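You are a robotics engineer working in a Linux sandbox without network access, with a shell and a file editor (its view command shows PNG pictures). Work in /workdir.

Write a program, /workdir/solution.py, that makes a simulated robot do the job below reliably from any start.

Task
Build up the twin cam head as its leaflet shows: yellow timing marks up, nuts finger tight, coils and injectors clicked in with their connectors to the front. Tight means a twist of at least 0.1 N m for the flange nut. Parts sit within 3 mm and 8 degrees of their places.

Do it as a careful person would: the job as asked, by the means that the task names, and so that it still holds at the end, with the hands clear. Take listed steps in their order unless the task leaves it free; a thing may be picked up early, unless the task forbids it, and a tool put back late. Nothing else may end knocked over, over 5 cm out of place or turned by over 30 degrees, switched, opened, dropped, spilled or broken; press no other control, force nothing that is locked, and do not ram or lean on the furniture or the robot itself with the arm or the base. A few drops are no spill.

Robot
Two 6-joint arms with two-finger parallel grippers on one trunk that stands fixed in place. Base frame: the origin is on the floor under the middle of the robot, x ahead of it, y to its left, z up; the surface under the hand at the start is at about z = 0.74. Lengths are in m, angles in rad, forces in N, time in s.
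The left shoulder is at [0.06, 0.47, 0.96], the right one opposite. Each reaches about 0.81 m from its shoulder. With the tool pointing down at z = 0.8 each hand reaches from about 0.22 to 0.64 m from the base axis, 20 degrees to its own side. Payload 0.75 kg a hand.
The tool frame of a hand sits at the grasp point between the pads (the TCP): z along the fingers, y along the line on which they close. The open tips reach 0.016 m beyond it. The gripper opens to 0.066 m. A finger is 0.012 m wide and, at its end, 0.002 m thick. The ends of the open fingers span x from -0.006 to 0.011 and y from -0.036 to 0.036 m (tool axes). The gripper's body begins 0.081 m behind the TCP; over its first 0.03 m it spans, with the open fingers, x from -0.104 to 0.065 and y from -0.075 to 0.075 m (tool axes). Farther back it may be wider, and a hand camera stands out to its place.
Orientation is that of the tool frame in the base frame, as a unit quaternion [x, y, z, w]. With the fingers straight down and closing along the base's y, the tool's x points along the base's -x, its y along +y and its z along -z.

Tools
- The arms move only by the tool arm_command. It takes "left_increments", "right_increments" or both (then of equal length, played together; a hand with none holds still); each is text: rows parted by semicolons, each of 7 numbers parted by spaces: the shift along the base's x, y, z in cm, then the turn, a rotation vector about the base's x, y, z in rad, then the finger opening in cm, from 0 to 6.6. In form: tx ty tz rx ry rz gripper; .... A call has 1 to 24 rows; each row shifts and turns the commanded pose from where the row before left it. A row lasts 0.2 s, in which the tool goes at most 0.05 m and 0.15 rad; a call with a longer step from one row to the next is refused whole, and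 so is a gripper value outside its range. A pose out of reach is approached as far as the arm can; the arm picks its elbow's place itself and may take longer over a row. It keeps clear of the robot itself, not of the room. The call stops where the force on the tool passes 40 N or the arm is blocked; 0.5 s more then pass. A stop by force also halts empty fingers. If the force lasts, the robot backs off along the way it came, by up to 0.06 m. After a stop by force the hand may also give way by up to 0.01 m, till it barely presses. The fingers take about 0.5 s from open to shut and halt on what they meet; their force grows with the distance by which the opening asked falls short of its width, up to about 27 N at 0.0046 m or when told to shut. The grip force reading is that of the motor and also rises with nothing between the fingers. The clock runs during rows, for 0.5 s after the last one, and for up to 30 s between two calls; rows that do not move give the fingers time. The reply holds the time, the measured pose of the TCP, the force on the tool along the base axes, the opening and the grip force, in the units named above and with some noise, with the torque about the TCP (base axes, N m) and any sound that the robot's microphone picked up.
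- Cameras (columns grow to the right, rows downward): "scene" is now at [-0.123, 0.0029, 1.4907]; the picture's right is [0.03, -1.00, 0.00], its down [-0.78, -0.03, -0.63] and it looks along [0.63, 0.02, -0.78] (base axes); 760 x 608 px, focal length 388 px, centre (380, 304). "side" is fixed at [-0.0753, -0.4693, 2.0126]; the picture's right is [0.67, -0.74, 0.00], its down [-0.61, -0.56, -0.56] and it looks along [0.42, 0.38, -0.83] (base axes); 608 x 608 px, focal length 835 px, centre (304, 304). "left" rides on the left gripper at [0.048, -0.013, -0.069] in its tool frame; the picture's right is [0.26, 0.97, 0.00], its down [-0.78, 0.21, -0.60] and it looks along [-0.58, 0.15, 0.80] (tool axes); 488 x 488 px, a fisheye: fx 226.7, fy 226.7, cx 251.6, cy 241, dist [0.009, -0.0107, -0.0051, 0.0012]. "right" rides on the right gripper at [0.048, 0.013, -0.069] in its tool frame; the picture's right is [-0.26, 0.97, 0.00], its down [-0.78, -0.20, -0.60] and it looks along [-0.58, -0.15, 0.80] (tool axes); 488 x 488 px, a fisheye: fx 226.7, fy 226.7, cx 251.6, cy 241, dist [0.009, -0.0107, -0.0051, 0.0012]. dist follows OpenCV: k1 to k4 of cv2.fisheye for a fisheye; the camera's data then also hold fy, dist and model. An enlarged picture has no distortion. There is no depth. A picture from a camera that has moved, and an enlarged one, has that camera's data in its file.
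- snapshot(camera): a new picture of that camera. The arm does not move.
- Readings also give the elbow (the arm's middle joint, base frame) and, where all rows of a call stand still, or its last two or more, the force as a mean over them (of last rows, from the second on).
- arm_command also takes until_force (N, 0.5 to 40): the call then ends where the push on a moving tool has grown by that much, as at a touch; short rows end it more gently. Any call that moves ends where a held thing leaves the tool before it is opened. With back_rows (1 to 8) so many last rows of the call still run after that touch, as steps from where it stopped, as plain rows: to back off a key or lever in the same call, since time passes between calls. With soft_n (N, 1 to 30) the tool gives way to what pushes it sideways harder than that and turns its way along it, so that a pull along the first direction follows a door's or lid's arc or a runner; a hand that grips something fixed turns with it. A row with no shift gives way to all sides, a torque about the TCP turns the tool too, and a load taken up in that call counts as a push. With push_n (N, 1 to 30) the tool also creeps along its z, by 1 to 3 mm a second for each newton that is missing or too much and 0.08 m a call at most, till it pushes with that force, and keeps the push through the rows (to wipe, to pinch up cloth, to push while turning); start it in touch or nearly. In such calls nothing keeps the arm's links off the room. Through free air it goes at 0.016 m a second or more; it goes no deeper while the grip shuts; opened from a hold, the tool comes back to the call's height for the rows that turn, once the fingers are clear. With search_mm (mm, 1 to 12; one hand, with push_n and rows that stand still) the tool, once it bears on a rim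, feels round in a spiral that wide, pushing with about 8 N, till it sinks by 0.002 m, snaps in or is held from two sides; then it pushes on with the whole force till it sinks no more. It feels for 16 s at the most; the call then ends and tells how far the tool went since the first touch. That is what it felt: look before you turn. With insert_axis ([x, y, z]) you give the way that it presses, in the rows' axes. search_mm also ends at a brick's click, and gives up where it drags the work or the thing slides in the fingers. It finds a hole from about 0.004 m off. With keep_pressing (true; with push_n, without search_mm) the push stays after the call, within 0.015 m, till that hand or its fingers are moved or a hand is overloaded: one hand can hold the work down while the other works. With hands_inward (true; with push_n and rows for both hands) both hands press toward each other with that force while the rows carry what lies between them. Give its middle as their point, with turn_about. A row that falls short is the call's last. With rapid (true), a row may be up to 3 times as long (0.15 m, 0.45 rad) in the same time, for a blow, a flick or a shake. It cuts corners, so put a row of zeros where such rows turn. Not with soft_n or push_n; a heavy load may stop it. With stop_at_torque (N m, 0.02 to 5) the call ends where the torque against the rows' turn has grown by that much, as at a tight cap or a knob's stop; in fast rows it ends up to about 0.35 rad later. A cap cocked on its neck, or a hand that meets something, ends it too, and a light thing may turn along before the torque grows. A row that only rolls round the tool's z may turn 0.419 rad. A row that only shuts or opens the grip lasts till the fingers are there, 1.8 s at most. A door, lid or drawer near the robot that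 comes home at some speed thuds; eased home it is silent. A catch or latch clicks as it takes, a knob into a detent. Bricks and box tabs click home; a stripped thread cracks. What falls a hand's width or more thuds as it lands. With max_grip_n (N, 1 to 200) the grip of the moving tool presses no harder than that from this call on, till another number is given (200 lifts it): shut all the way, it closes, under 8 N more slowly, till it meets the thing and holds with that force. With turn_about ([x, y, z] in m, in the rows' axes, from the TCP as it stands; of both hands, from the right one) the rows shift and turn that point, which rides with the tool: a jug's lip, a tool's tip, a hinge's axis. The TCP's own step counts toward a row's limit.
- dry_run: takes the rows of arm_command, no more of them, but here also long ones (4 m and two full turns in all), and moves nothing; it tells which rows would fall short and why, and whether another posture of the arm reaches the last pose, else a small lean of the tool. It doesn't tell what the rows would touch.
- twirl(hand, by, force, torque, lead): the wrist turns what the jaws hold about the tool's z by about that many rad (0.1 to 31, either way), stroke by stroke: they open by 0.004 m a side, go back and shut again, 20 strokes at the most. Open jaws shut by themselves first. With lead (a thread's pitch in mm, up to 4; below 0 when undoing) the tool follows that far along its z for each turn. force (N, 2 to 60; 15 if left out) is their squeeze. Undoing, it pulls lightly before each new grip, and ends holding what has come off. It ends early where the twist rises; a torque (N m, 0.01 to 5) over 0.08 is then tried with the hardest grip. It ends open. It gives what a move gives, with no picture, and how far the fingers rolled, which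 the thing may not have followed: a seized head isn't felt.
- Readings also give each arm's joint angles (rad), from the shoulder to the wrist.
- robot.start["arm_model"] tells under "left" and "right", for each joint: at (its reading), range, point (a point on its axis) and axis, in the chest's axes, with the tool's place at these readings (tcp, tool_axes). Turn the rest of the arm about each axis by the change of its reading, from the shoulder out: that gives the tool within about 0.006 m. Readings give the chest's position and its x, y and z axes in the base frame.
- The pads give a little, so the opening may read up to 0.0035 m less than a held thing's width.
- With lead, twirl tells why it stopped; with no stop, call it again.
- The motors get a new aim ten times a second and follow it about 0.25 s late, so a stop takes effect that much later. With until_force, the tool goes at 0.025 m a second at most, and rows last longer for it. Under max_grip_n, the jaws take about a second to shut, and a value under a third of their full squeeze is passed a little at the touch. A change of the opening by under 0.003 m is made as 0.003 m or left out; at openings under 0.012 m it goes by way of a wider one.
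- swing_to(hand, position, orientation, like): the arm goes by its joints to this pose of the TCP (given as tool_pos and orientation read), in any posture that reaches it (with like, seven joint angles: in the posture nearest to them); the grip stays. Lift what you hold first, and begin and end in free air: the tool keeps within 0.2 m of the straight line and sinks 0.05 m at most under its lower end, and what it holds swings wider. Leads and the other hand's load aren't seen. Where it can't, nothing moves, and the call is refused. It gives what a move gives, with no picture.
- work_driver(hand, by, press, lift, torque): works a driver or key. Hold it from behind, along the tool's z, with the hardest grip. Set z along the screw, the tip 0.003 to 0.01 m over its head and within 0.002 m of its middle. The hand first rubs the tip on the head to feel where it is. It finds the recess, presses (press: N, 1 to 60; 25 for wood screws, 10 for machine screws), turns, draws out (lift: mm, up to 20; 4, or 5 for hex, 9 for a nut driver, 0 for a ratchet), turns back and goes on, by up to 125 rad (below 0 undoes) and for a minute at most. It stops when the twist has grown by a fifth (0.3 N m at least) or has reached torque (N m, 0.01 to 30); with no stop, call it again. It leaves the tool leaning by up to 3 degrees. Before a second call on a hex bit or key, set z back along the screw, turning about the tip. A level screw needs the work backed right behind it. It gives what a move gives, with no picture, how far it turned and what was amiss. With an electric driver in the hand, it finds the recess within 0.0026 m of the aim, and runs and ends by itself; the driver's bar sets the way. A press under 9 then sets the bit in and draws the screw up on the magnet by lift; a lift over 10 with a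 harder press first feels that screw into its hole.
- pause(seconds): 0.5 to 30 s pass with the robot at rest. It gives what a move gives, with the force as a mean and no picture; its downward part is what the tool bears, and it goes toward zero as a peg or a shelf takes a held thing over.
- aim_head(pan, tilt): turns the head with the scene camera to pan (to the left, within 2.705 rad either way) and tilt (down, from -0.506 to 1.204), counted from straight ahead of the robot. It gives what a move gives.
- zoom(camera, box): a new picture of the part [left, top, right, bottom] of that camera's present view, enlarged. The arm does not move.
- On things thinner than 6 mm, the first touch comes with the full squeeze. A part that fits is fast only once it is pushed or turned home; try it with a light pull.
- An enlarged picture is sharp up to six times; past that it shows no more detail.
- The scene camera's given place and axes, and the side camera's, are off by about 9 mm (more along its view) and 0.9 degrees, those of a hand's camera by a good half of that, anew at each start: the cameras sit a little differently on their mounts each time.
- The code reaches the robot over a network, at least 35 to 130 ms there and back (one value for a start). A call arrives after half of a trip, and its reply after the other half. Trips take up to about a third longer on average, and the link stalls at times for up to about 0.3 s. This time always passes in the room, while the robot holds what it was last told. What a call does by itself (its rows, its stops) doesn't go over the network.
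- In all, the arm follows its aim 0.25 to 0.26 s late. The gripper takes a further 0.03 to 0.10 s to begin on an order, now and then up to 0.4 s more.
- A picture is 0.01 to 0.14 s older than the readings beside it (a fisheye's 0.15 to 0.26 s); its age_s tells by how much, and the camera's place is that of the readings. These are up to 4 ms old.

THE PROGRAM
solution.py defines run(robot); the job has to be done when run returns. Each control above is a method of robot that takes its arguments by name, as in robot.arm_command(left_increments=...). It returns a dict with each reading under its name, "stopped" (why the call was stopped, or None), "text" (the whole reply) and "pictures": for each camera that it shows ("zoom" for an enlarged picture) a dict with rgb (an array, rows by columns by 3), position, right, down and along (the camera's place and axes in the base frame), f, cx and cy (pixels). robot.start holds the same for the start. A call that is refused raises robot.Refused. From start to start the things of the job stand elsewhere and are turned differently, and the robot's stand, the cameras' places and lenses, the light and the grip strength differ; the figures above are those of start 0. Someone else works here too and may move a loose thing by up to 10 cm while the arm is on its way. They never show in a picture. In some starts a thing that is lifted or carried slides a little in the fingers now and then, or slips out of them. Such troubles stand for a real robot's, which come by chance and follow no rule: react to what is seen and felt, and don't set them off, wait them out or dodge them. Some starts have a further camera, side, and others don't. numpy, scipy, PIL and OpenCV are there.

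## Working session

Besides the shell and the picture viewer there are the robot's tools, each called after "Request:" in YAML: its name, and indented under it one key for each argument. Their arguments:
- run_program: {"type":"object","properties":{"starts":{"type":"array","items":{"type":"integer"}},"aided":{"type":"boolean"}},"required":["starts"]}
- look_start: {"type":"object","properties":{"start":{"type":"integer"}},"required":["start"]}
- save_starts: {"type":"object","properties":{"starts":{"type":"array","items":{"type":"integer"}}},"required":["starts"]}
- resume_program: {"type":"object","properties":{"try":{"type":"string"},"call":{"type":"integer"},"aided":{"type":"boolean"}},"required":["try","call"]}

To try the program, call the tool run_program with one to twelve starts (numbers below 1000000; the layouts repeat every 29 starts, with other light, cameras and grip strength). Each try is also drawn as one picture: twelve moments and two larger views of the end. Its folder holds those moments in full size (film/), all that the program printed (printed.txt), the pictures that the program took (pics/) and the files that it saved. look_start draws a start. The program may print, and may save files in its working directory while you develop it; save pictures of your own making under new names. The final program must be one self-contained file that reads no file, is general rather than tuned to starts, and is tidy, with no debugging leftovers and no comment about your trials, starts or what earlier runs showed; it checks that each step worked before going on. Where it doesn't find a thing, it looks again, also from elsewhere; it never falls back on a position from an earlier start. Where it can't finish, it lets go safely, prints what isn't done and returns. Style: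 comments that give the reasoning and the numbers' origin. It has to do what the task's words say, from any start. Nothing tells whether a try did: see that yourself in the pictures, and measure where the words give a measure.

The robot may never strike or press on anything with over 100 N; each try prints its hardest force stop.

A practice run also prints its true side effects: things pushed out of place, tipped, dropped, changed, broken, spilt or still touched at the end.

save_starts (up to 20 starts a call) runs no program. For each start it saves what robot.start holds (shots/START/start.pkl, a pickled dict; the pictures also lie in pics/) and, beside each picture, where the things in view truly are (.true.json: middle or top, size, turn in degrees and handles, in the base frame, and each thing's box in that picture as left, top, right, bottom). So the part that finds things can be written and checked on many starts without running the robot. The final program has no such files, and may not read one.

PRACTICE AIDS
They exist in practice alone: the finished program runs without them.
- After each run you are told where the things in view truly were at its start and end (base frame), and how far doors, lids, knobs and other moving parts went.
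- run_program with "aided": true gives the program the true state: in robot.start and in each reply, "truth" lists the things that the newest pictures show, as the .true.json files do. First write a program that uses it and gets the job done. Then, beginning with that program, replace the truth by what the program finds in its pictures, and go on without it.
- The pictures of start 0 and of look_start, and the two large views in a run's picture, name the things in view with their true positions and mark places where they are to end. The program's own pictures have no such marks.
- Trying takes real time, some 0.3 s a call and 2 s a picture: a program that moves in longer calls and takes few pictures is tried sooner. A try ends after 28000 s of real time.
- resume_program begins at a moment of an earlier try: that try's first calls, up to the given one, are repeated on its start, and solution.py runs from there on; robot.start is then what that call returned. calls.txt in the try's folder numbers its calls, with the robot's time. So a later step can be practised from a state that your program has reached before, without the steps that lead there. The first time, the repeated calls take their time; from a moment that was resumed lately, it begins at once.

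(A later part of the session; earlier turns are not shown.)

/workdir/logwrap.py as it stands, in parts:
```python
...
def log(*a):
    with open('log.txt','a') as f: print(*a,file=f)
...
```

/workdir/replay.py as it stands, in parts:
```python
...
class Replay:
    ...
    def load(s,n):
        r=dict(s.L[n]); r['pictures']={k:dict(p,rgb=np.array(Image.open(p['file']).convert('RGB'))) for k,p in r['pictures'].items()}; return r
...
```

```bash
cd /workdir && cat src/e_arm.py src/f_look.py
```

```text
class Calibration:
    """Where the hand truly is at given joint readings.  Nearly all of the error lies in the six
    joints' zeros, the arm's foot and the gripper's seat; these are learnt from the hand's pictures.

    The hand's frame lies midway between the middles of the fingertips, with the tool's axes."""

    DOUBTS = np.r_[np.array([2, 1.5, 2, 4, 3, 3]) * DEG, 8, 8, 5, np.array([0.4, 0.4, 0.8]) * DEG,
                   5, 5, 5, np.full(3, 1.2 * DEG)]
    REST = as_covariance([0.4] * 3 + [0.2 * DEG] * 3)      # what these 18 numbers leave unexplained
    TIPS = shift(5.5, 0, 15.5)

    def __init__(self, kinematics):
        self.kinematics = kinematics
        self.errors, self.covariance = np.zeros(18), np.diag(self.DOUBTS ** 2)
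        self.sightings = []

    def parts(self):
        middle = pose((550, 0, 850))        # turning the foot about the work keeps its errors apart
        return middle @ from_six(self.errors[6:12]) @ inv(middle), self.TIPS @ from_six(self.errors[12:])

    def predict(self, q):
        """The hand's pose, and how it changes (in its own axes) with each of the errors."""
        foot, seat = self.parts()
        tool, points, axes = self.kinematics.chain(q + self.errors[:6])
        T = foot @ tool @ seat
        points = apply(foot, np.vstack([points, [(550, 0, 850)] * 3]))
        axes = np.vstack([axes @ foot[:3, :3].T, np.eye(3)])
        R = T[:3, :3]
        turns = np.hstack([np.cross(axes, T[:3, 3] - points) @ R, axes @ R])
        return T, np.vstack([turns[:6], np.hstack([R, np.zeros((3, 3))]), turns[6:], np.eye(6)]).T

    def joints_for(self, hand, near):
        foot, seat = self.parts()
        q = self.kinematics.inverse(inv(foot) @ hand @ inv(seat), near + self.errors[:6])
        return None if q is None else q - self.errors[:6]

    def doubt(self, q):
        slopes = self.predict(q)[1]
        return slopes @ self.covariance @ slopes.T + self.REST

    def learn(self, q, hand, covariance):
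        self.sightings = self.sightings[-59:] + [(q, hand, np.linalg.inv(covariance + self.REST))]
        for k in range(4 if len(self.sightings) < 8 else 1):
            normal, pull = np.diag(self.DOUBTS ** -2.0), -self.errors / self.DOUBTS ** 2
            for q, hand, weight in self.sightings:
                T, slopes = self.predict(q)
                miss = to_six(inv(T) @ hand)
                if k or len(self.sightings) >= 8:       # a picture that was misread loses its say
                    weight = weight / (1 + miss @ weight @ miss / 20)
                normal += slopes.T @ weight @ slopes
                pull += slopes.T @ weight @ miss
            self.covariance = np.linalg.inv(normal)
            self.errors = self.errors + self.covariance @ pull


class Trouble(Exception):
    """A step did not work out."""


class Drive:
    """The command of an arm's joints, and where it leaves them.

    Each joint is a spring with dry friction: it rests until its command has crossed a band whose
    middle is offset by the arm's weight.  The numbers come from a few hundred small test moves."""

    STIFFNESS = np.array([43, 265, 227, 10, 37, 10.4]) * 1000.0     # N mm per rad
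    # The sag per mm of lever of the elbow, the wrist and the tool; the friction grows with it.
    SAG = np.array([[0, 13.7, 0, 0, 0, 0], [0, 24, 24.7, 0, 0, 0], [0, 12.3, 12.7, 0, 17, 0]]) * 1e-6
    BAND, GROWTH = np.array([4.6, 1.4, 4.7, 1.7, 1.4, 5]) / 1000, np.array([0, 0.565, 0.33, 0, 0.4, 0])
    # Every shift lands a little off.  So does every turn, and that error stays till the next turn.
    SHIFT_SCATTER, TURN_SCATTER = 0.35, 0.003

    def __init__(self, kinematics, q):
        self.kinematics, self.load = kinematics, 0.0
        self.stray, self.scale = np.zeros(3), np.ones(6)
        self.covariance = np.diag(np.r_[np.zeros(9), 0.2, 0.05, 0.1, 0.2, 0.2, 0.1] ** 2)      # command, stray, scale
        self.lose(q)

    def slack(self, q):
        """The middle and the half width of each joint's band."""
        T, points, axes = self.kinematics.chain(q)
        levers = [np.sum(axes * np.cross(p - points, -Z), 1) for p in (points[2], points[4], T[:3, 3])]
        sag = -np.sum(self.SAG * levers, 0) - self.load * levers[2] / self.STIFFNESS
        return sag, (self.BAND + self.GROWTH * np.abs(sag)) * self.scale

    def to_joints(self, q):
        return np.linalg.inv(self.kinematics.jacobian(q)[1])

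    def lead(self, q):
        """How far each joint's command lies from the middle of its band."""
        return self.command + self.to_joints(q)[:, 3:] @ self.stray - q - self.slack(q)[0]

    def forget(self, part, covariance):
        self.covariance[part], self.covariance[:, part] = 0, 0
        self.covariance[part, part] = covariance

    def lose(self, q):
        """The robot has changed the command by itself."""
        sag, band = self.slack(q)
        self.command = q + sag
        self.forget(slice(6), np.diag((2 * band + 0.005) ** 2))

    def sent(self, command, turned):
        self.covariance[:6, :6] += np.diag(0.0002 ** 2 + (0.003 * (command - self.command)) ** 2)
        self.command = command
        if turned:
            self.stray = np.zeros(3)
            self.forget(slice(6, 9), np.eye(3) * self.TURN_SCATTER ** 2)

    def learn(self, q, ways):
        """In free air every joint rests within its band, and one that has just crept along a known
        way (1 or -1) rests at its edge."""
        band, to_joints, lead = self.slack(q)[1], self.to_joints(q), self.lead(q)
        ways = np.where((ways == 0) & (np.abs(lead) > band), np.sign(lead), ways)
        used = np.flatnonzero(ways)
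        slopes = np.hstack([np.eye(6), to_joints[:, 3:], -np.diag(ways * band / self.scale)])[used]
        noise = self.SHIFT_SCATTER ** 2 * to_joints[used, :3] @ to_joints[used, :3].T + 0.001 ** 2 * np.eye(len(used))
        gain = self.covariance @ slopes.T @ np.linalg.inv(slopes @ self.covariance @ slopes.T + noise)
        change = gain @ (ways * band - lead)[used]
        self.covariance -= gain @ slopes @ self.covariance
        self.command, self.stray = self.command + change[:6], self.stray + change[6:9]
        self.scale = np.clip(self.scale + change[9:], 0.6, 1.5)


class Arm:
    """One arm with its gripper and camera."""

    def __init__(self, robot, side):
        self.robot, self.side, start = robot, side, robot.start
        chest = pose(np.array(start["chest position"]) * 1000, squared(np.array(start["chest axes"]).T))
        self.kinematics = Kinematics(start["arm_model"][side], chest)
        self.calibration = Calibration(self.kinematics)
        self.hand = Body("hand", np.eye(4))
        self.fingers = [Body("finger", np.eye(4), finger_shape(s), self.hand) for s in (-1, 1)]
        self.rest, self.rest_at = np.zeros(6), np.zeros(3)
        self.read(start)
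        self.drive = Drive(self.kinematics, self.q)
        seen = start["pictures"][side]
        self.camera = Body("camera", inv(self.hand.T) @ camera_pose(seen), parent=self.hand)
        self.opening = self.width
        self.held = None
        self.random = np.random.default_rng(0)

    # -- where it is

    def read(self, reply):
        side = self.side
        self.reply = reply
        self.width = reply[side + "_gripper_width"] * 1000
        self.force = np.array(reply[side + "_force"], float)
        for s, finger in zip((-1, 1), self.fingers):
            finger.T = shift(0, s * self.width / 2, 0)
        # The joint readings come in steps of 0.1 degree; the tool's position is ten times finer.
        q = np.array(reply[side + "_joint angles"])[JOINTS]
        tool = pose(np.array(reply[side + "_tool_pos"]) * 1000, Rotation.from_quat(reply[side + "_orientation"]).as_matrix())
        T, J = self.kinematics.jacobian(q)
        weighted = J.T * np.repeat([(0.0006 / 0.08) ** 2, 1], 3)
        self.q = q + np.linalg.solve(weighted @ J + np.eye(6), weighted @ difference(tool, T))
        T = self.calibration.predict(self.q)[0]
        self.hand.T = T @ from_six(self.rest_near(T))

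    def rest_near(self, T):
        """What the last picture showed beyond the calibration holds only near where it was taken."""
        return self.rest * np.exp(-(np.linalg.norm(T[:3, 3] - self.rest_at) / 120) ** 2)

    def seen(self, covariance):
        """A picture has just put the hand where it truly is."""
        if covariance is not None:
            self.calibration.learn(self.q, self.hand.T.copy(), covariance)
        self.rest = to_six(inv(self.calibration.predict(self.q)[0]) @ self.hand.T)
        self.rest_at = self.hand.T[:3, 3].copy()

    def joints_for(self, hand, near=None):
        return self.calibration.joints_for(hand @ inv(from_six(self.rest_near(hand))), self.q if near is None else near)

    # -- moving

    def play(self, steps, command, hold=2, **options):
        """Send these steps of the commanded pose, which end at that command of the joints."""
        rows = [np.r_[s[:3] / 10, s[3:]] for s in steps] + [np.zeros(6)] * hold
        for first in range(0, len(rows), 24):
            text = ";".join(" ".join(f"{v:.5f}" for v in (*row, self.opening / 10)) for row in rows[first:first + 24])
            self.read(self.robot.arm_command(**{self.side + "_increments": text}, **options))
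            if self.reply["stopped"]:
                self.drive.lose(self.q)
                return False
        self.drive.sent(command, np.abs(rows)[:, 3:].sum() > 0.01)
        return True

    def steps_through(self, commands):
        poses = [self.kinematics.forward(c) for c in commands]
        steps = []
        for before, after in zip(poses, poses[1:]):
            step = difference(after, before)
            n = int(max(np.linalg.norm(step[:3]) / 49, np.linalg.norm(step[3:]) / 0.148)) + 1
            steps += [step / n] * n
        return steps

    def follow(self, poses, free=True, push=np.zeros(6), **options):
        """Take the hand through these poses, one a row, with a steady push (N and N mm) if asked.
        Each joint's slack is taken up as it sets off or turns back."""
        drive, path = self.drive, [self.q]
        commands, lead = [drive.command], drive.lead(self.q)
        for T in poses:
            q = self.joints_for(T, path[-1])
            if q is None or np.abs(q - path[-1]).max() > 0.9:
                raise Trouble(f"the {self.side} arm does not reach {T[:3, 3].round()}")
            sag, band = drive.slack(q)
            lead = np.clip(np.clip(lead, -band, band) + band * (q - path[-1]) / 0.001, -band, band)
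            commands.append(q + sag + lead + self.kinematics.jacobian(q)[1].T @ push / drive.STIFFNESS)
            path.append(q)
        done = self.play(self.steps_through(commands), commands[-1], **options)
        if done and free:       # a fast joint overshoots its edge
            gentle = np.abs(np.diff(path, axis=0)).max() < 0.03
            drive.learn(self.q, np.sign(lead) * (gentle & (np.sign(lead) * (self.q - path[0]) > 0.003) & (np.abs(lead) >= band)))
        return done

    def go(self, *goals, pace=30.0, **options):
        """Straight from goal to goal at so many mm a row, easing into the last."""
        poses, before = [], self.hand.T
        for k, goal in enumerate(goals):
            way = difference(goal, before)
            rows = max(np.linalg.norm(way[:3]) / pace, np.linalg.norm(way[3:]) / min(0.11, pace / 150), 1e-6)
            if k == len(goals) - 1 and rows > 0.3:
                n = int(np.ceil(rows + 1.5))
                pacing = np.minimum(np.arange(n, 0, -1) / 3, 1)
            else:
                pacing = np.ones(int(np.ceil(rows)))
            poses += [moved(before, way * s) for s in np.cumsum(pacing) / pacing.sum()]
            before = goal
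        return self.follow(poses, **options)

    def slide(self, points, by, upright=0.5, pace=6.0, free=True, **options):
        """Shift these points of the hand by rows that don't turn, as they land the most precisely.
        Each row is the one of many that is expected to miss least, given the scatter and the slack;
        a miss in height counts `upright` times as much as one across."""
        drive, points = self.drive, np.reshape(points, (-1, 3))
        by = np.broadcast_to(by, points.shape)
        n = max(1, int(np.ceil(np.linalg.norm(by.mean(0)) / pace)))
        q, before, command, lead, steps = self.q, self.q, drive.command, drive.lead(self.q), []
        start = apply(self.calibration.predict(q)[0], points)
        band, to_joints = drive.slack(q)[1], drive.to_joints(q)
        draws = self.random.normal(size=(24, 18))
        errors = draws[:, :15] @ np.linalg.cholesky(drive.covariance + 1e-12 * np.eye(15)).T
        scatter = errors[:, :6] + errors[:, 6:9] @ to_joints[:, 3:].T + drive.SHIFT_SCATTER * draws[:, 15:] @ to_joints[:, :3].T
        scatter = np.vstack([scatter, -scatter])[:, None]
        weights = np.tile((1, 1, upright), len(points)) / np.sqrt(len(points))
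        for k in range(1, n + 1):
            T, slopes = self.calibration.predict(q)
            wanted = start + by * k / n - apply(T, points)
            effect = np.vstack([T[:3, :3] @ (slopes[:3, :6] + np.cross(slopes[3:, :6].T, p).T) for p in points])
            to_joints, step = drive.to_joints(command)[:, :3], wanted.mean(0)
            for spread in (8, 3, 1.2, 0.5):
                tries = np.vstack([step, step + self.random.normal(0, spread, (200, 3))])
                total = lead + scatter + tries @ to_joints.T
                misses = ((total - np.clip(total, -band, band)) @ effect.T - wanted.ravel()) * weights
                step = tries[np.argmin(np.sum(misses ** 2, 2).mean(0) + 0.001 * np.sum((tries - wanted.mean(0)) ** 2, 1))]
            total = lead + to_joints @ step
            lead = np.clip(total, -band, band)
            q = q + total - lead
            command = self.kinematics.inverse(shift(*step) @ self.kinematics.forward(command), command)
            if command is None:
                raise Trouble(f"the {self.side} arm is at the end of its reach")
            steps.append(np.r_[step, 0, 0, 0])
        done = self.play(steps, command, **options)
        note(slide=(by.mean(0), (apply(self.calibration.predict(q)[0], points) - start).mean(0), (apply(self.calibration.predict(self.q)[0], points) - start).mean(0), free))
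        if done and free:
            drive.learn(self.q, np.sign(self.q - before) * (np.abs(self.q - before) > 0.002))
        return done

    def sink(self, points, goals, within, above=0.0, back=Z, tries=10):
        """Bring these points of the hand down to a little above their goals and that near across.
        The way is corrected while going down, since joints that keep their way are the most exact."""
        for _ in range(tries):
            misses = np.reshape(goals - apply(self.hand.T, points), (-1, 3))
            across = misses - np.outer(misses @ back, back)
            height, off = -np.max(misses @ back) - above, np.linalg.norm(across.mean(0))
            if off < within and -1.0 < height < 1.3:
                return True
            rise = -max(height * 0.6, min(height, 2.5)) if height > 0.5 else 0.5 - height + 2.5 * (off > within)
            self.slide(points, across + rise * back)
        return False

    def press(self, point, down, round=0.0, laps=1, **options):
        """Push down at a point of the hand with so many N, and sideways in a circle with so many.
        A plain shift would skid outwards, as the wrist gives way more than the shoulder."""
        drive, (T, J) = self.drive, self.kinematics.jacobian(self.q)
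        (sag, band), lever = drive.slack(self.q), apply(self.hand.T, point) - self.hand.T[:3, 3] + T[:3, :3] @ Calibration.TIPS[:3, 3]
        angles = np.arange(8 * laps + 1) * np.pi / 4 if round else []
        commands = [drive.command]
        for force in [(0, 0, -down / 2), *[(round * np.cos(a), round * np.sin(a), -down) for a in angles], (0, 0, -down)]:
            spring = J.T @ np.r_[force, np.cross(lever, force)] / drive.STIFFNESS
            commands.append(self.q + sag + spring + np.clip(5 * spring, -band, band))
        return self.play(self.steps_through(commands), commands[-1], **options)

    def grip(self, opening, **options):
        self.opening = opening
        return self.play([], self.drive.command, hold=3, **options)

    # -- looking

    def snapshot(self):
        return View(self.robot.snapshot(camera=self.side)["pictures"][self.side], self.camera)

    def zoom(self, view, middle, span):
        return zoom(self.robot, self.side, view, middle, span)


def camera_pose(picture):
    axes = np.array([picture["right"], picture["down"], picture["along"]]).T
    return pose(np.array(picture["position"]) * 1000, squared(axes))


def zoom(robot, name, view, middle, span):
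    """An enlarged picture, so many pixels of the view wide, round that pixel."""
    half = np.array([1, view.size[1] / view.size[0]]) * span / 2
    middle = np.clip(middle, half, view.size - half)
    box = [float(v) for v in np.r_[middle - half, middle + half]]
    return View(robot.zoom(camera=name, box=box)["pictures"]["zoom"], view.camera)


def find_camera_mount(arm):
    """Find the hand's camera from how it sees its own fingers at three openings."""
    shots = []
    for opening in (66, 40, 20):
        arm.grip(opening)
        picture = arm.robot.zoom(camera=arm.side, box=[130, 130, 370, 370])["pictures"]["zoom"]
        shots.append((View(picture, arm.camera), [Body("finger", f.T, f.shape, arm.hand) for f in arm.fingers]))
    # The given place of the camera lies some 5 mm too near the fingertips, and up to 10 mm off that.
    steps = [shift(*s) for s in itertools.product(np.arange(-12, 12.1, 1.5), np.arange(-12, 12.1, 1.5), range(-8, 19, 2))]
    motions = arm.hand.T @ np.array(steps) @ inv(arm.hand.T)
    best = steps[np.argmax(sum(sweep(view, fingers, motions, 4) for view, fingers in shots))]
    arm.camera.T = inv(best) @ arm.camera.T
    fit = Fit(dict(shots), None, {arm.camera: [3, 3, 3] + [0.5 * DEG] * 3}, doubts=(10, 8, 6, 4, 3, 2, 1.5, 1, 1))
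    return fit


def sight(arm, marks, view):
    """Find the hand from its camera's view of things whose places are known."""
    believed, doubt = arm.hand.T, arm.calibration.doubt(arm.q)
    obstacles = arm.fingers + [arm.held] * bool(arm.held)
    if Fit([view], marks, {}, obstacles, (1,)).votes()[1] < 60:     # too little of them is in view
        return None
    spread = np.sqrt(np.trace(doubt[:3, :3]))
    for widen in (1, 2, 4):
        arm.hand.T = believed
        if spread * widen > 1.8:
            cast_about(view, marks, arm.hand, doubt * widen ** 2, obstacles, tries=3000 + widen)
        fit = Fit([view], marks, {arm.hand: doubt * (3 * widen) ** 2}, obstacles, (5, 4, 3, 2, 1.5, 1, 1), {arm.hand: believed})
        if fit.quality() > 0.55:
            return fit
    arm.hand.T = believed
    return None
```

```bash
cd /workdir && cat src/g_plan.py src/h_cell.py exp/common.py exp/e9.py logwrap.py mk.sh
```

```text
# ---------------------------------------------------------------- room for the hand

BENCH = 740.0


def box_points(xs, ys, zs, step=15):
    lines = [np.linspace(a, b, int(abs(b - a) / step) + 2) for a, b in (xs, ys, zs)]
    points = np.array(list(itertools.product(*lines)))
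    return points[np.any((points == points.min(0)) | (points == points.max(0)), 1)]


def hand_points(arm, opening):
    """Points on the hand's skin: the fingers, their rail, the fisheye and the bracket opposite."""
    points = []
    for side, back in itertools.product((-1, 1), (0, 4, 8, 13, 19, 26, 34, 43, 52, 65, 80)):
        front, rear = 5.2 + 0.193 * back, -5.2 - 0.339 * back
        for x, y in itertools.product(np.linspace(front, rear, 4), (0.094 * back, 0.8 + 0.488 * back)):
            points.append((x, side * (opening / 2 + y), -back))
    lens = arm.camera.T[1, 3]
    return np.vstack([points, box_points((-45, 22), (-75, 75), (-130, -96)), box_points((-110, -45), (-30, 30), (-150, -96)),
                      box_points((30, 54), (lens - 14, lens + 14), (-96, -78)), box_points((22, 60), (lens - 20, lens + 20), (-125, -96))])


def skin(body):
    """Points on a body's edges and round faces, in its parent's frame."""
    rows = body.shape.rows
    round_rows = rows[rows[:, 7] > 0]
    rings = [polygon(r[:3], r[7], 6, r[3:6]) for r in round_rows]
    return apply(body.T, np.vstack([rows[rows[:, 7] == 0, :3], *rings]))


def clearance(points, bodies, most=30.0):
    """The least distance from these points to the bench and to the bodies."""
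    least = min(most, points[:, 2].min() - BENCH)
    for body in bodies:
        local = apply(inv(body.world), points)
        low, high = local.min(0), local.max(0)
        for normals, offsets, middle, radius in body.shape.solids:
            if np.linalg.norm(middle - np.clip(middle, low, high)) < radius + least:
                least = min(least, (local @ normals.T - offsets).max(1).min())
    return least


def posture(arm, hand):
    """The joints for this pose of the hand, with the elbow up and the wrist bent down."""
    away = hand[:3, 3] - arm.kinematics.shoulder
    waist = np.arctan2(away[1], away[0]) * arm.kinematics.axes[0][2]
    roll = wrap(np.arctan2(away[1], away[0]) - np.arctan2(-hand[0, 1], hand[1, 1])) * arm.kinematics.axes[0][2]
    return arm.joints_for(hand, np.array([waist, 0.4, 1.4, 0, 0.9, roll]))


def ease(arm, hand):
    """How comfortably the arm reaches a pose: 1 well, 0 barely, less not at all.  A stretched elbow
    and a straight wrist both blow up the scatter of the commands."""
    q = posture(arm, hand)
    if q is None:
        return -1.0
    return min((q[2] - 0.3) / 0.4, (q[4] - 0.15) / 0.35, (1.7 - abs(q[3])) / 0.4, (2.85 - abs(q[5])) / 0.4,
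               (arm.kinematics.high[1] - 0.05 - q[1]) / 0.1, 1.0)


def within_reach(arm, hand):
    """This pose, tipped about the fingertips as little as makes it easy to reach."""
    away = hand[:3, 3] - arm.kinematics.shoulder
    axis = unit(np.cross(away, Z))
    poses = [moved(hand, np.r_[0, 0, 0, axis * angle * DEG]) for angle in (0, 3, -3, 6, -6, 10, -10, 15, -15, 21, -21, 28, -28)]
    return next((T for T in poses if ease(arm, T) > 0.2), hand)


def travel(arm, goal, obstacles, **options):
    """Up, across and down to the goal, no higher than clears the obstacles."""
    points = hand_points(arm, max(arm.width, arm.opening))
    if arm.held:
        points = np.vstack([points, skin(arm.held)])
    obstacles = [b for b in obstacles if b is not arm.held]
    start = arm.hand.T
    for height in np.arange(min(start[2, 3], goal[2, 3]), 1100, 15):
        a, b = (within_reach(arm, shift(z=height - T[2, 3]) @ T) if T[2, 3] < height else T for T in (start, goal))
        way = difference(b, a)
        n = int(np.linalg.norm(way[:3]) / 15 + np.linalg.norm(way[3:]) / 0.1) + 2
        if all(clearance(apply(moved(a, way * s), points), obstacles) > 12 for s in np.linspace(0, 1, n)):
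            break
    stops = [T for T in (a, b) if T is not start and T is not goal]
    return arm.go(*stops, goal, **options)


# ---------------------------------------------------------------- handling

class Part(Body):
    """A loose thing.  `turns` are the turns about its z that leave it looking the same."""

    def __init__(self, name, T, shape, turns=(0,)):
        super().__init__(name, T, shape)
        self.turns = [turn(Z * angle) for angle in turns]
        points = shape.rows[:, :3]
        self.middle = (points.min(0) + points.max(0)) / 2
        self.reach = np.linalg.norm(points - self.middle, axis=1).max()


def hold(point, tilt, azimuth=0.0):
    """The hand's pose with the lowest spot of its pads at that point."""
    return pose(point, aim(azimuth, tilt)) @ shift(x=-4 * np.clip(tilt / (25 * DEG), -1, 1))


def backed(hand, by):
    """The hand drawn back from a grasp: upwards as far as the fingers' faces let it."""
    return shift(*by * unit(Z - hand[2, 1] * hand[:3, 1])) @ hand


class Cell:
    """The two arms and all that is known to stand on the bench."""

    def __init__(self, robot):
        self.robot = robot
        self.left, self.right = Arm(robot, "left"), Arm(robot, "right")
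        self.things = []        # everything that a hand must keep clear of
        self.marks = []         # those of them whose places are sure enough to steer by

    def others(self, *parts):
        return [b for b in self.things if b not in parts and b.parent is None]

    # -- choosing poses

    def merit(self, arm, hand, opening, obstacles, rise=30):
        """1 for a pose that is easy to reach and has 4 mm of room, less for a worse one."""
        away = hand[:3, 3] - arm.kinematics.shoulder
        askew = abs(wrap(np.arctan2(away[1], away[0]) - np.arctan2(-hand[0, 1], hand[1, 1])))
        if askew > 140 * DEG:
            return -9.0
        least = min(ease(arm, hand), ease(arm, shift(z=rise) @ hand))
        if least > 0:
            least = min(least, clearance(apply(hand, hand_points(arm, opening)), obstacles, 4) / 4)
        return least - 0.1 * askew

    def best_turn(self, arm, part, T, grasp, opening, **options):
        """The best of the ways to have the part at T in this grasp, and its merit."""
        near = [b for b in self.others(part) if np.linalg.norm(b.T[:3, 3] - T[:3, 3]) < 330]
        merits = [self.merit(arm, T @ S @ grasp, opening, near + [Body("", T @ S, part.shape)], **options) for S in part.turns]
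        return T @ part.turns[np.argmax(merits)], max(merits)

    def best_grasp(self, arm, part, places, grasps, opening):
        """The grasp that serves best at all these places of the part; earlier ones are preferred."""
        best, choice = -np.inf, None
        for k, grasp in enumerate(grasps):
            worst = np.inf
            for T in places:
                if worst > best:
                    worst = min(worst, self.best_turn(arm, part, T, grasp, opening)[1] - 0.15 * k / len(grasps))
            if worst > best:
                best, choice = worst, grasp
        log(' grasp', part.name, arm.side, 'merit %.2f' % best, 'tool', choice[:3, 2], choice[:3, 3])
        return choice, best

    # -- looking

    def look(self, arm, part, doubts, span=None):
        """Find the hand and the part anew in the hand's pictures.  Returns how well the part shows."""
        marks = [b for b in self.marks if b is not part]
        wide = arm.snapshot()
        sighted = sight(arm, marks, wide)
        middle = apply(part.world, part.middle)
        if span is None:
            span = 2 * wide.f * (part.reach + 22) / np.linalg.norm(middle - arm.camera.world[:3, 3])
        views = [wide] + ([arm.zoom(wide, wide.project(middle), span)] if span < 300 else [])
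        obstacles, believed = arm.fingers + self.others(), part.T
        cast_about(views[-1], [part], part, doubts, obstacles, blurs=(6, 4, 2), tries=1200)
        fit = Fit(views, marks * bool(sighted) + [part], {arm.hand: arm.calibration.doubt(arm.q) * 4, part: doubts},
                  obstacles, (4, 3, 2, 1.5, 1, 1), {part: believed})
        show(fit, part.name)
        quality = fit.quality([part])
        log('  look', part.name, 'marks', sighted and round(fit.quality(marks), 2), 'part %.2f' % quality, six(to_six(inv(believed) @ part.T)))
        arm.seen(fit.covariance[arm.hand] if sighted else None)
        return quality

    # -- picking and placing

    def pick(self, arm, part, grasp, opening, width, doubts):
        """Take the part in this grasp; `width` is what the fingers must then span."""
        part.T = self.best_turn(arm, part, part.T, grasp, opening)[0]
        arm.opening = opening
        travel(arm, backed(part.T @ grasp, 28), self.others())
        if self.look(arm, part, doubts) < 0.45:
            raise Trouble(f"the {part.name} is not where it was")
        goal = part.T @ grasp
        arm.go(backed(goal, 14), pace=8)
        arm.sink(np.zeros(3), goal[:3, 3], 1.3, back=unit(backed(goal, 1)[:3, 3] - goal[:3, 3]), tries=7)
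        log('  at', six(difference(arm.hand.T, goal)))
        arm.grip(0)
        log('  grip', arm.width, six(difference(arm.hand.T, goal)))
        if not width - 3.5 < arm.width < width + 1.5:
            arm.grip(opening)
            raise Trouble(f"the fingers missed the {part.name}")
        part.attach(arm.hand)
        part.T[1, 3] -= apply(part.T, grasp[:3, 3])[1]      # the fingers centre what they hold
        arm.held = part
        arm.go(shift(z=25) @ arm.hand.T, pace=10)

    def release(self, arm, opening):
        part, arm.held = arm.held, None
        part.attach(None)
        arm.grip(opening)
        arm.go(backed(arm.hand.T, 28), pace=10)

    def set_down(self, arm, T, opening):
        """Lower the held part to that pose on the bench, till it bears."""
        part = arm.held
        travel(arm, shift(z=12) @ T @ inv(part.T), self.others())
        for _ in range(8):
            before = part.world[2, 3]
            height = before - T[2, 3]
            arm.slide(part.T[:3, 3], (0, 0, -max(3, height - 3)), upright=1, free=height > 8)
            log('   lower', part.world[:3, 3] - T[:3, 3], arm.force[2])
            if height < 5 and before - part.world[2, 3] < 0.8:
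                break
        self.release(arm, opening)
        part.T = pose((*part.T[:2, 3], T[2, 3]), T[:3, :3])

    def enter(self, arm, points, rims, depth, within=0.7):
        """Lower these points of the held part through these rims, that deep.  A part that stops
        short is lifted out again: pushing on would only skid it or wedge it."""
        part = arm.held
        local = apply(part.T, points)
        arm.sink(local, rims, within, above=1.8)
        misses = np.reshape(rims - apply(arm.hand.T, local), (-1, 3))
        log('   poised', -misses.ravel())
        stuck = 0
        for _ in range(8):
            before = misses[:, 2].mean()
            if before > depth - 1:
                return True
            if stuck > 2 or (stuck and before < 0.5):
                break
            if stuck:       # caught in the mouth, on an edge
                arm.press(local.reshape(-1, 3).mean(0), 2 + stuck, 1.5 * stuck)
            else:
                misses[:, :2] *= 0.6
                misses[:, 2] = -min(max(4, 3.5 - before), depth + 1 - before)
                arm.slide(local, misses, free=False)
            misses = np.reshape(rims - apply(arm.hand.T, local), (-1, 3))
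            log('   press' if stuck else '   down', -misses.ravel(), arm.force[2])
            stuck = stuck + 1 if misses[:, 2].mean() < before + 0.7 else 0
        return False

    def put_in(self, arm, seat, points, rise, depth, doubts):
        """Bring the held part over its seat, where it meets the rims that much higher, and enter them."""
        part = arm.held
        travel(arm, shift(z=rise + 14) @ seat @ inv(part.T), self.others())
        for _ in range(4):
            self.look(arm, part, doubts)
            arm.go(shift(z=rise + 8) @ seat @ inv(part.T), pace=8)
            log('  go miss', six(difference(part.world, shift(z=rise + 8) @ seat)))
            done = self.enter(arm, points, apply(shift(z=rise) @ seat, points), depth)
            log('  ENTER', done, six(difference(part.world, seat)))
            if done:
                return
            arm.go(shift(z=rise + 14) @ seat @ inv(part.T), pace=8)
        raise Trouble(f"the {part.name} does not go in")


def known_world():
    W=dict(head=Body('head',shift(595,125,740),head_shape()),tray=Body('tray',shift(553,403,740),tray_shape()),stand=Body('stand',shift(657,403,740),stand_shape()),cradle=Body('cradle',shift(651,-185,740),cradle_shape()))
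    t=tappet_shape(); c=camshaft_shape()
    for i,(x,y) in enumerate((x,y) for x in (525,581) for y in (325,377,429,481)): W['t%d'%i]=Body('tappet',shift(x,y,742.8),t)
    for i,x in enumerate((619,683)): W['c%d'%i]=Body('cam',shift(x,-185,773.4),c)
    for i,y in enumerate((485,439)): W['i%d'%i]=Body('inj',shift(657,y,806.4),injector_shape())
    for i,y in enumerate((385,325)): W['k%d'%i]=Body('coil',shift(657,y,849.2),coil_shape())
    return W
def draw(view,fit,scale=1.5):
    im=cv2.resize(view.rgb,None,fx=scale,fy=scale,interpolation=cv2.INTER_CUBIC)
    for e in fit.edges:
        if e.view is not view: continue
        for p,a,o,s in zip(e.pixels,e.along,e.offset,e.strength):
            c=(0,255,0) if abs(o)<1 and s>0.15 else (255,0,255)
            p1=((p+0.5-a*1.2)*scale-0.5)*16; p2=((p+0.5+a*1.2)*scale-0.5)*16
            cv2.line(im,tuple(np.round(p1).astype(int)),tuple(np.round(p2).astype(int)),c,1,cv2.LINE_AA,4)
    return im
NSHOW=[0]
def show(fit,tag):
    vs=list(dict.fromkeys(e.view for e in fit.edges)); NSHOW[0]+=1
    if vs: cv2.imwrite('v%03d_%s.png'%(NSHOW[0],tag),np.hstack([draw(v,fit,732/v.rgb.shape[0])[:730] for v in vs])[...,::-1])
def six(d): return np.r_[d[:3],d[3:]/DEG].round(2)
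def known_cell(robot):
    c=Cell(robot); W=known_world(); c.W=W
    for k,b in list(W.items()):
        if b.name in('tappet',): W[k]=Part('tappet',b.T,b.shape,np.arange(24)*15*DEG)
        elif b.name in('cam','inj','coil'): W[k]=Part(b.name,b.T,b.shape)
    c.things=list(W.values()); c.marks=list(W.values()); c.head=W['head']
    L,R=c.left,c.right
    R.go(pose((300,-400,930),aim(15*DEG))); L.go(pose((330,300,930),aim(-30*DEG)))
    for a in (L,R): find_camera_mount(a)
    for a,ps in ((L,(((450,330,930),-20,15),((530,220,930),-30,35),((600,150,930),-45,45))),(R,(((420,-250,930),20,20),((520,-100,930),45,35),((540,-250,900),15,25)))):
        a.opening=36
        for p,az,tilt in ps:
            a.go(pose(p,aim(az*DEG,tilt*DEG))); b=a.hand.T; f=sight(a,c.marks,a.snapshot())
            log('sight',f and round(f.quality(),2),six(difference(a.hand.T,b)))
            if f: a.seen(f.covariance[a.hand])
    R.go(pose((300,-400,930),aim(15*DEG)))
    return c
def truth_of(arm,name,near):
    tr=[t for t in arm.robot.snapshot(camera=arm.side).get('truth',[]) if name in t['name']]
    if not tr: return None
    t=min(tr,key=lambda t:np.linalg.norm(np.array(t['centre'])*1000-near)); return np.array(t['centre'])*1000-near,t['tilt'],t['yaw']
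def shaft_grasps(tilts,leans):
    out=[]
    for a in tilts:
        for b in leans:
            d=unit(np.array([np.tan(a*DEG),np.tan(b*DEG),-1])); y=unit(np.cross(d,Y))*(1 if b>=0 else -1)*(-1)
            y=unit(np.cross(d,Y)); x=np.cross(y,d)
            if x[1]*(1 if leans[-1]>0 else -1)>0: x,y=-x,-y
            out.append(pose((0,2,0),np.c_[x,y,d])@shift(z=7))
    return out
def film(c,tag,at,span=170):
    if not hasattr(c,'sv'):
        p=c.robot.snapshot(camera='scene')['pictures']['scene']; c.sv=View(p,Body('scene',camera_pose(p)))
    v=zoom(c.robot,'scene',c.sv,c.sv.project(np.array(at,float)),span); NSHOW[0]+=1; cv2.imwrite('v%03d_%s.png'%(NSHOW[0],tag),v.rgb[...,::-1])
def experiment(robot):
    c=restore(robot,'/workdir/runs/015_start1/ck_tappets.pkl'); W=c.W; L,R=c.left,c.right; head=c.head
    park=lambda a:travel(a,pose((300,400 if a is L else -400,930),aim((-15 if a is L else 15)*DEG)),c.others())
    park(L)
    for name,x in (('c1',45),('c0',-45)):
        s=W[name]; c.marks.remove(s); seat=head.T@shift(x,0,SADDLE); stage=pose((325,0,740+20.2),rot(3.9*DEG*X))
        g,m=c.best_grasp(R,s,[s.T,stage],shaft_grasps((15,22,29,36,43),(0,10,20,30)),33)
        gl,m=c.best_grasp(L,s,[seat,stage],shaft_grasps((15,22,29,36,43),(0,-10,-20,-30)),33)
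        c.pick(R,s,g,34,21,[1,2,1,.01,.03,.01])
        R.go(shift(z=25)@R.hand.T,pace=10)
        c.look(R,s,[1,1,1,.04,.04,.02])
        c.set_down(R,stage,34); film(c,'staged',stage[:3,3],300)
        c.look(R,s,[3,3,1,.01,.15,.03]); log(' lies',six(difference(s.T,stage)))
        robot.pause(seconds=5); c.look(R,s,[3,3,1,.01,.15,.03]); log(' lies',six(difference(s.T,stage)))
        park(R)
        checkpoint(c,'staged'+name)
        c.pick(L,s,gl,34,21,[3,3,1,.01,.1,.03])
        c.put_in(L,seat,np.array([(0,-110,0),(0,95,0)]),14.5,14,[1,1,1,.04,.04,.02])
        c.release(L,33); s.T=seat.copy(); c.look(L,s,[1,1,2,.01,.05,.01]); log(' in',six(difference(s.T,seat))); c.marks.append(s); s.T=seat.copy()
        park(L)
    checkpoint(c,'shafts')


# ---- development only
import pickle, time, traceback
np.set_printoptions(precision=2, suppress=True, linewidth=200)
LOG=[]
class Logged:
    def __init__(s,robot): s._r=robot; s.start=robot.start; s.Refused=robot.Refused; s.n=0; s.add('start',{},robot.start)
    def add(s,name,kw,r):
        d={k:v for k,v in r.items() if k not in('pictures',)}; d['call']=name; d['kw']=kw; d['n']=s.n
        d['pictures']={k:{a:b for a,b in p.items() if a!='rgb'} for k,p in r.get('pictures',{}).items()}
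        LOG.append(d)
    def __getattr__(s,name):
        f=getattr(s._r,name)
        def call(**kw):
            r=f(**kw); s.n+=1; s.add(name,kw,r); return r
        return call
def log(*a):
    with open('log.txt','a') as f: print(*a,file=f)
def note(**kw): LOG[-1].setdefault('notes',{}).update(kw)
def run(robot):
    try: experiment(Logged(robot))
    except Exception: print(traceback.format_exc())
    finally: pickle.dump(LOG,open('log.pkl','wb'))
class _P(pickle.Pickler):
    def persistent_id(s,o):
        if isinstance(o,Logged): return 'robot'
        if isinstance(o,type) and globals().get(o.__name__) is o and o.__module__==__name__: return 'class '+o.__name__
    def reducer_override(s,o):
        if type(o).__module__==__name__ and not isinstance(o,(type,Logged)) and hasattr(o,'__dict__') and not callable(o): return (object.__new__,(type(o),),o.__dict__)
        return NotImplemented
def checkpoint(cell,name):
    with open('ck_%s.pkl'%name,'wb') as f: _P(f).dump((cell,cell.robot.n))
    log('== checkpoint',name,'call',cell.robot.n)
    print('== checkpoint',name,'call',cell.robot.n,'t',max(a.reply['t'] for a in (cell.left,cell.right)))
def restore(robot,path):
    class U(pickle.Unpickler):
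        def persistent_load(s,p): return robot if p=='robot' else globals()[p[6:]]
    cell,robot.n=U(open(path,'rb')).load(); return cell
#!/bin/bash
# mk.sh exp/eN.py : sources up to y_, the experiment and the logging wrapper
cd /workdir; cat src/[a-y]_*.py "$@" logwrap.py > solution.py; python3 -m py_compile solution.py
```

```bash
cd /workdir && cat runs/016_start1/log.txt | cut -c1-200; cat runs/016_start1/printed.txt | tail -30 | cut -c1-200; cat runs/016_start1/calls.txt | tail -60 | cut -c1-160
```

```text
 grasp cam right merit 0.16 tool [ 0.48  0.15 -0.86] [ 3.35  3.07 -6.05]
 grasp cam left merit 0.83 tool [ 0.48 -0.15 -0.86] [ 3.35  0.93 -6.05]
  look cam marks 0.78 part 0.68 [ 0.38  0.03 -0.05  0.24  0.47 -0.15]
  at [ 0.33 -0.54  0.23  0.26 -0.05 -0.13]
  grip 20.5 [ 0.2  -0.55  0.22  0.28 -0.03 -0.13]
  look cam marks 0.63 part 0.64 [ 0.28 -0.01 -0.41 -0.2  -3.   -0.78]
   lower [ 356.83 -190.39   13.96] 1.6
   lower [ 358.09 -190.04   13.56] 10.7
   lower [ 359.36 -188.89   11.7 ] 15.1
   lower [ 360.64 -187.67    9.72] 16.4
   lower [ 361.35 -186.97    8.02] 16.3
   lower [ 361.64 -186.87    7.75] 19.1
   lower [ 361.41 -186.87    7.75] 18.4
   lower [ 361.41 -186.87    7.75] 16.8
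  look cam marks 0.72 part 0.34 [ 5.02  5.17  2.56  0.05 16.49  3.03]
 lies [ 366.43 -181.89    2.91    0.05   16.24    4.14]
  look cam marks 0.71 part 0.47 [ -6.86  -3.16   3.81  -1.31 -10.37  -1.83]
 lies [ 361.1  -185.75    8.23   -1.24    5.98    1.79]
== checkpoint stagedc1 call 259
== checkpoint stagedc1 call 259 t 392.0
Traceback (most recent call last):
  File "solution.py", line 1393, in run
    try: experiment(Logged(robot))
         ~~~~~~~~~~^^^^^^^^^^^^^^^
  File "solution.py", line 1367, in experiment
    c.pick(L,s,gl,34,21,[3,3,1,.01,.1,.03])
    ~~~~~~^^^^^^^^^^^^^^^^^^^^^^^^^^^^^^^^^
  File "solution.py", line 1216, in pick
    travel(arm, backed(part.T @ grasp, 28), self.others())
    ~~~~~~^^^^^^^^^^^^^^^^^^^^^^^^^^^^^^^^^^^^^^^^^^^^^^^^
  File "solution.py", line 1119, in travel
    return arm.go(*stops, goal, **options)
           ~~~~~~^^^^^^^^^^^^^^^^^^^^^^^^^
  File "solution.py", line 911, in go
    return self.follow(poses, **options)
           ~~~~~~~~~~~^^^^^^^^^^^^^^^^^^
  File "solution.py", line 887, in follow
    raise Trouble(f"the {self.side} arm does not reach {T[:3, 3].round()}")
<run_path>.Trouble: the left arm does not reach [537.  34. 898.]

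200 299.0 s arm_command
201 300.4 s arm_command
202 301.6 s arm_command
203 304.8 s arm_command
204 306.0 s arm_command
205 307.4 s arm_command
206 309.2 s arm_command
207 309.2 s snapshot
208 309.5 s zoom
209 315.7 s arm_command
210 315.8 s snapshot
211 316.0 s zoom
212 317.8 s arm_command
213 319.3 s arm_command
214 320.5 s arm_command
215 321.7 s arm_command
216 323.1 s arm_command
217 324.8 s arm_command
218 330.3 s arm_command
219 330.4 s snapshot
220 330.6 s zoom
221 332.7 s arm_command
222 333.9 s arm_command
223 335.1 s arm_command
224 336.3 s arm_command
225 337.5 s arm_command
226 338.7 s arm_command
227 339.9 s arm_command
228 341.7 s arm_command
229 341.8 s snapshot
230 342.0 s zoom
231 344.2 s arm_command
232 347.6 s arm_command
233 352.5 s arm_command
234 352.5 s snapshot
235 355.0 s arm_command
236 356.4 s arm_command
237 357.7 s arm_command
238 358.9 s arm_command
239 360.3 s arm_command
240 362.1 s arm_command
241 363.3 s arm_command
242 363.4 s snapshot
243 365.2 s arm_command
244 367.1 s arm_command
245 368.4 s arm_command
246 369.9 s arm_command
247 371.2 s arm_command
248 372.6 s arm_command
249 373.8 s arm_command
250 375.0 s arm_command
251 376.2 s arm_command
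252 378.4 s arm_command
253 380.4 s arm_command
254 380.5 s snapshot
255 380.6 s zoom
256 380.8 s snapshot
257 386.8 s pause
258 386.9 s snapshot
259 392.0 s arm_command
```

View /workdir/runs/016_start1/film.png

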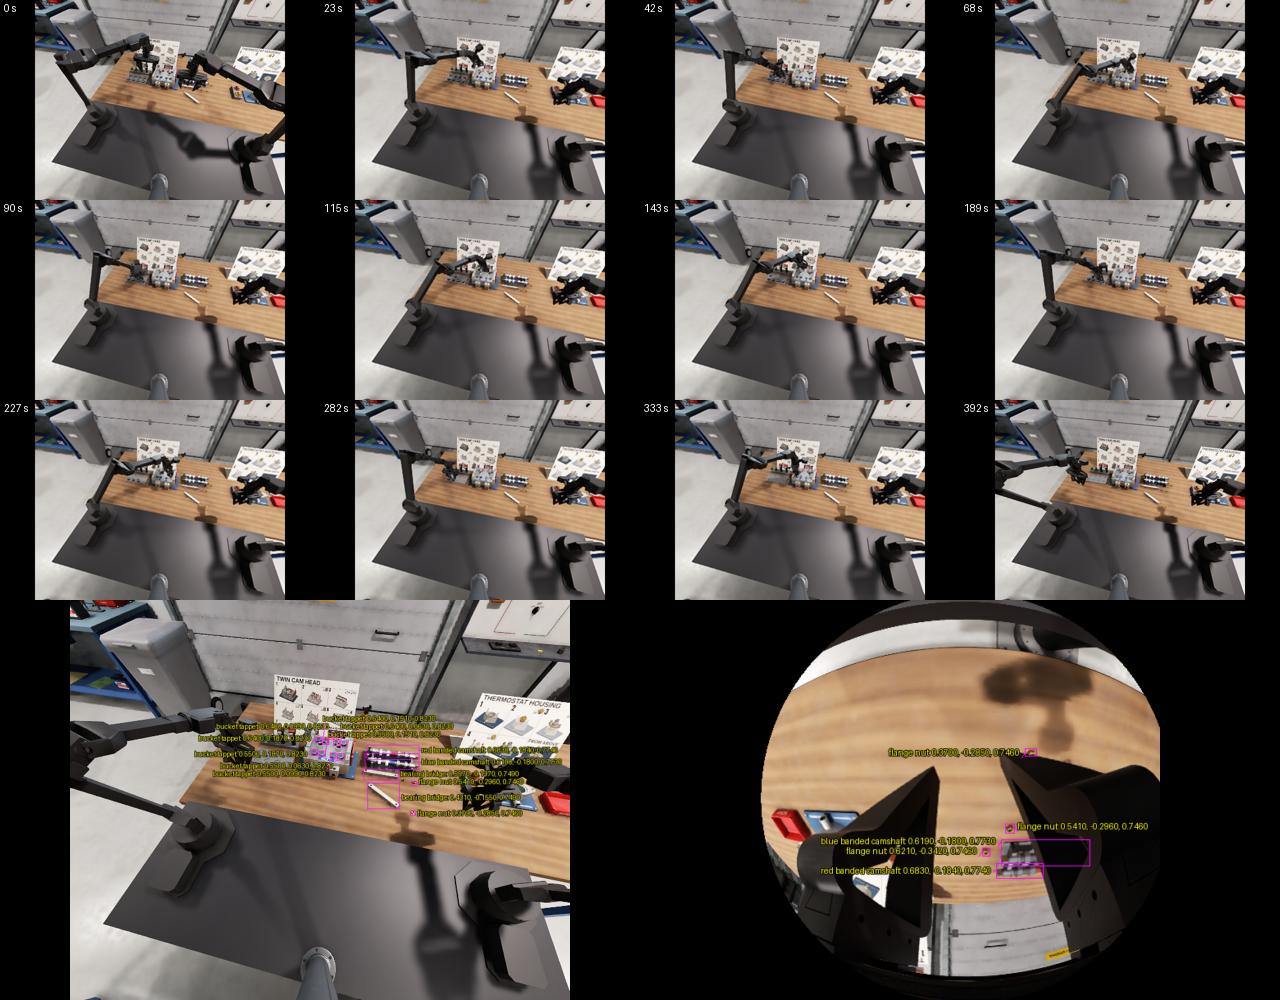

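```bash
cd /workdir && python3 -c "
import pickle,numpy as np
np.set_printoptions(precision=3,suppress=True,linewidth=200)
L=pickle.load(open('runs/016_start1/log.pkl','rb'))
for d in L:
    if 239<=d['n']<=245:
        print(d['n'],d['call'],d.get('stopped'),d['right_tool_pos'],d['right_force'],d['right_gripper_width'])
        if d['n'] in(243,244): print(d['kw']); print(d['text'][:600])
"
```

```text
239 arm_command None [0.6806, -0.1822, 0.7785] [-8.9, -4.7, 1.7] 0.0205
240 arm_command None [0.6784, -0.1867, 0.7826] [20.1, 9.9, -14.3] 0.0202
241 arm_command stopped in row 3 (right hand): the force on the tool passed its limit at 40 N (the readings are from after the stop); the commanded pose is now the measured one [0.6783, -0.1867, 0.783] [4.0, 1.6, -2.3] 0.0202Traceback (most recent call last):
  File "<string>", line 7, in <module>
    print(d['n'],d['call'],d.get('stopped'),d['right_tool_pos'],d['right_force'],d['right_gripper_width'])
                                            ~^^^^^^^^^^^^^^^^^^
KeyError: 'right_tool_pos'
```

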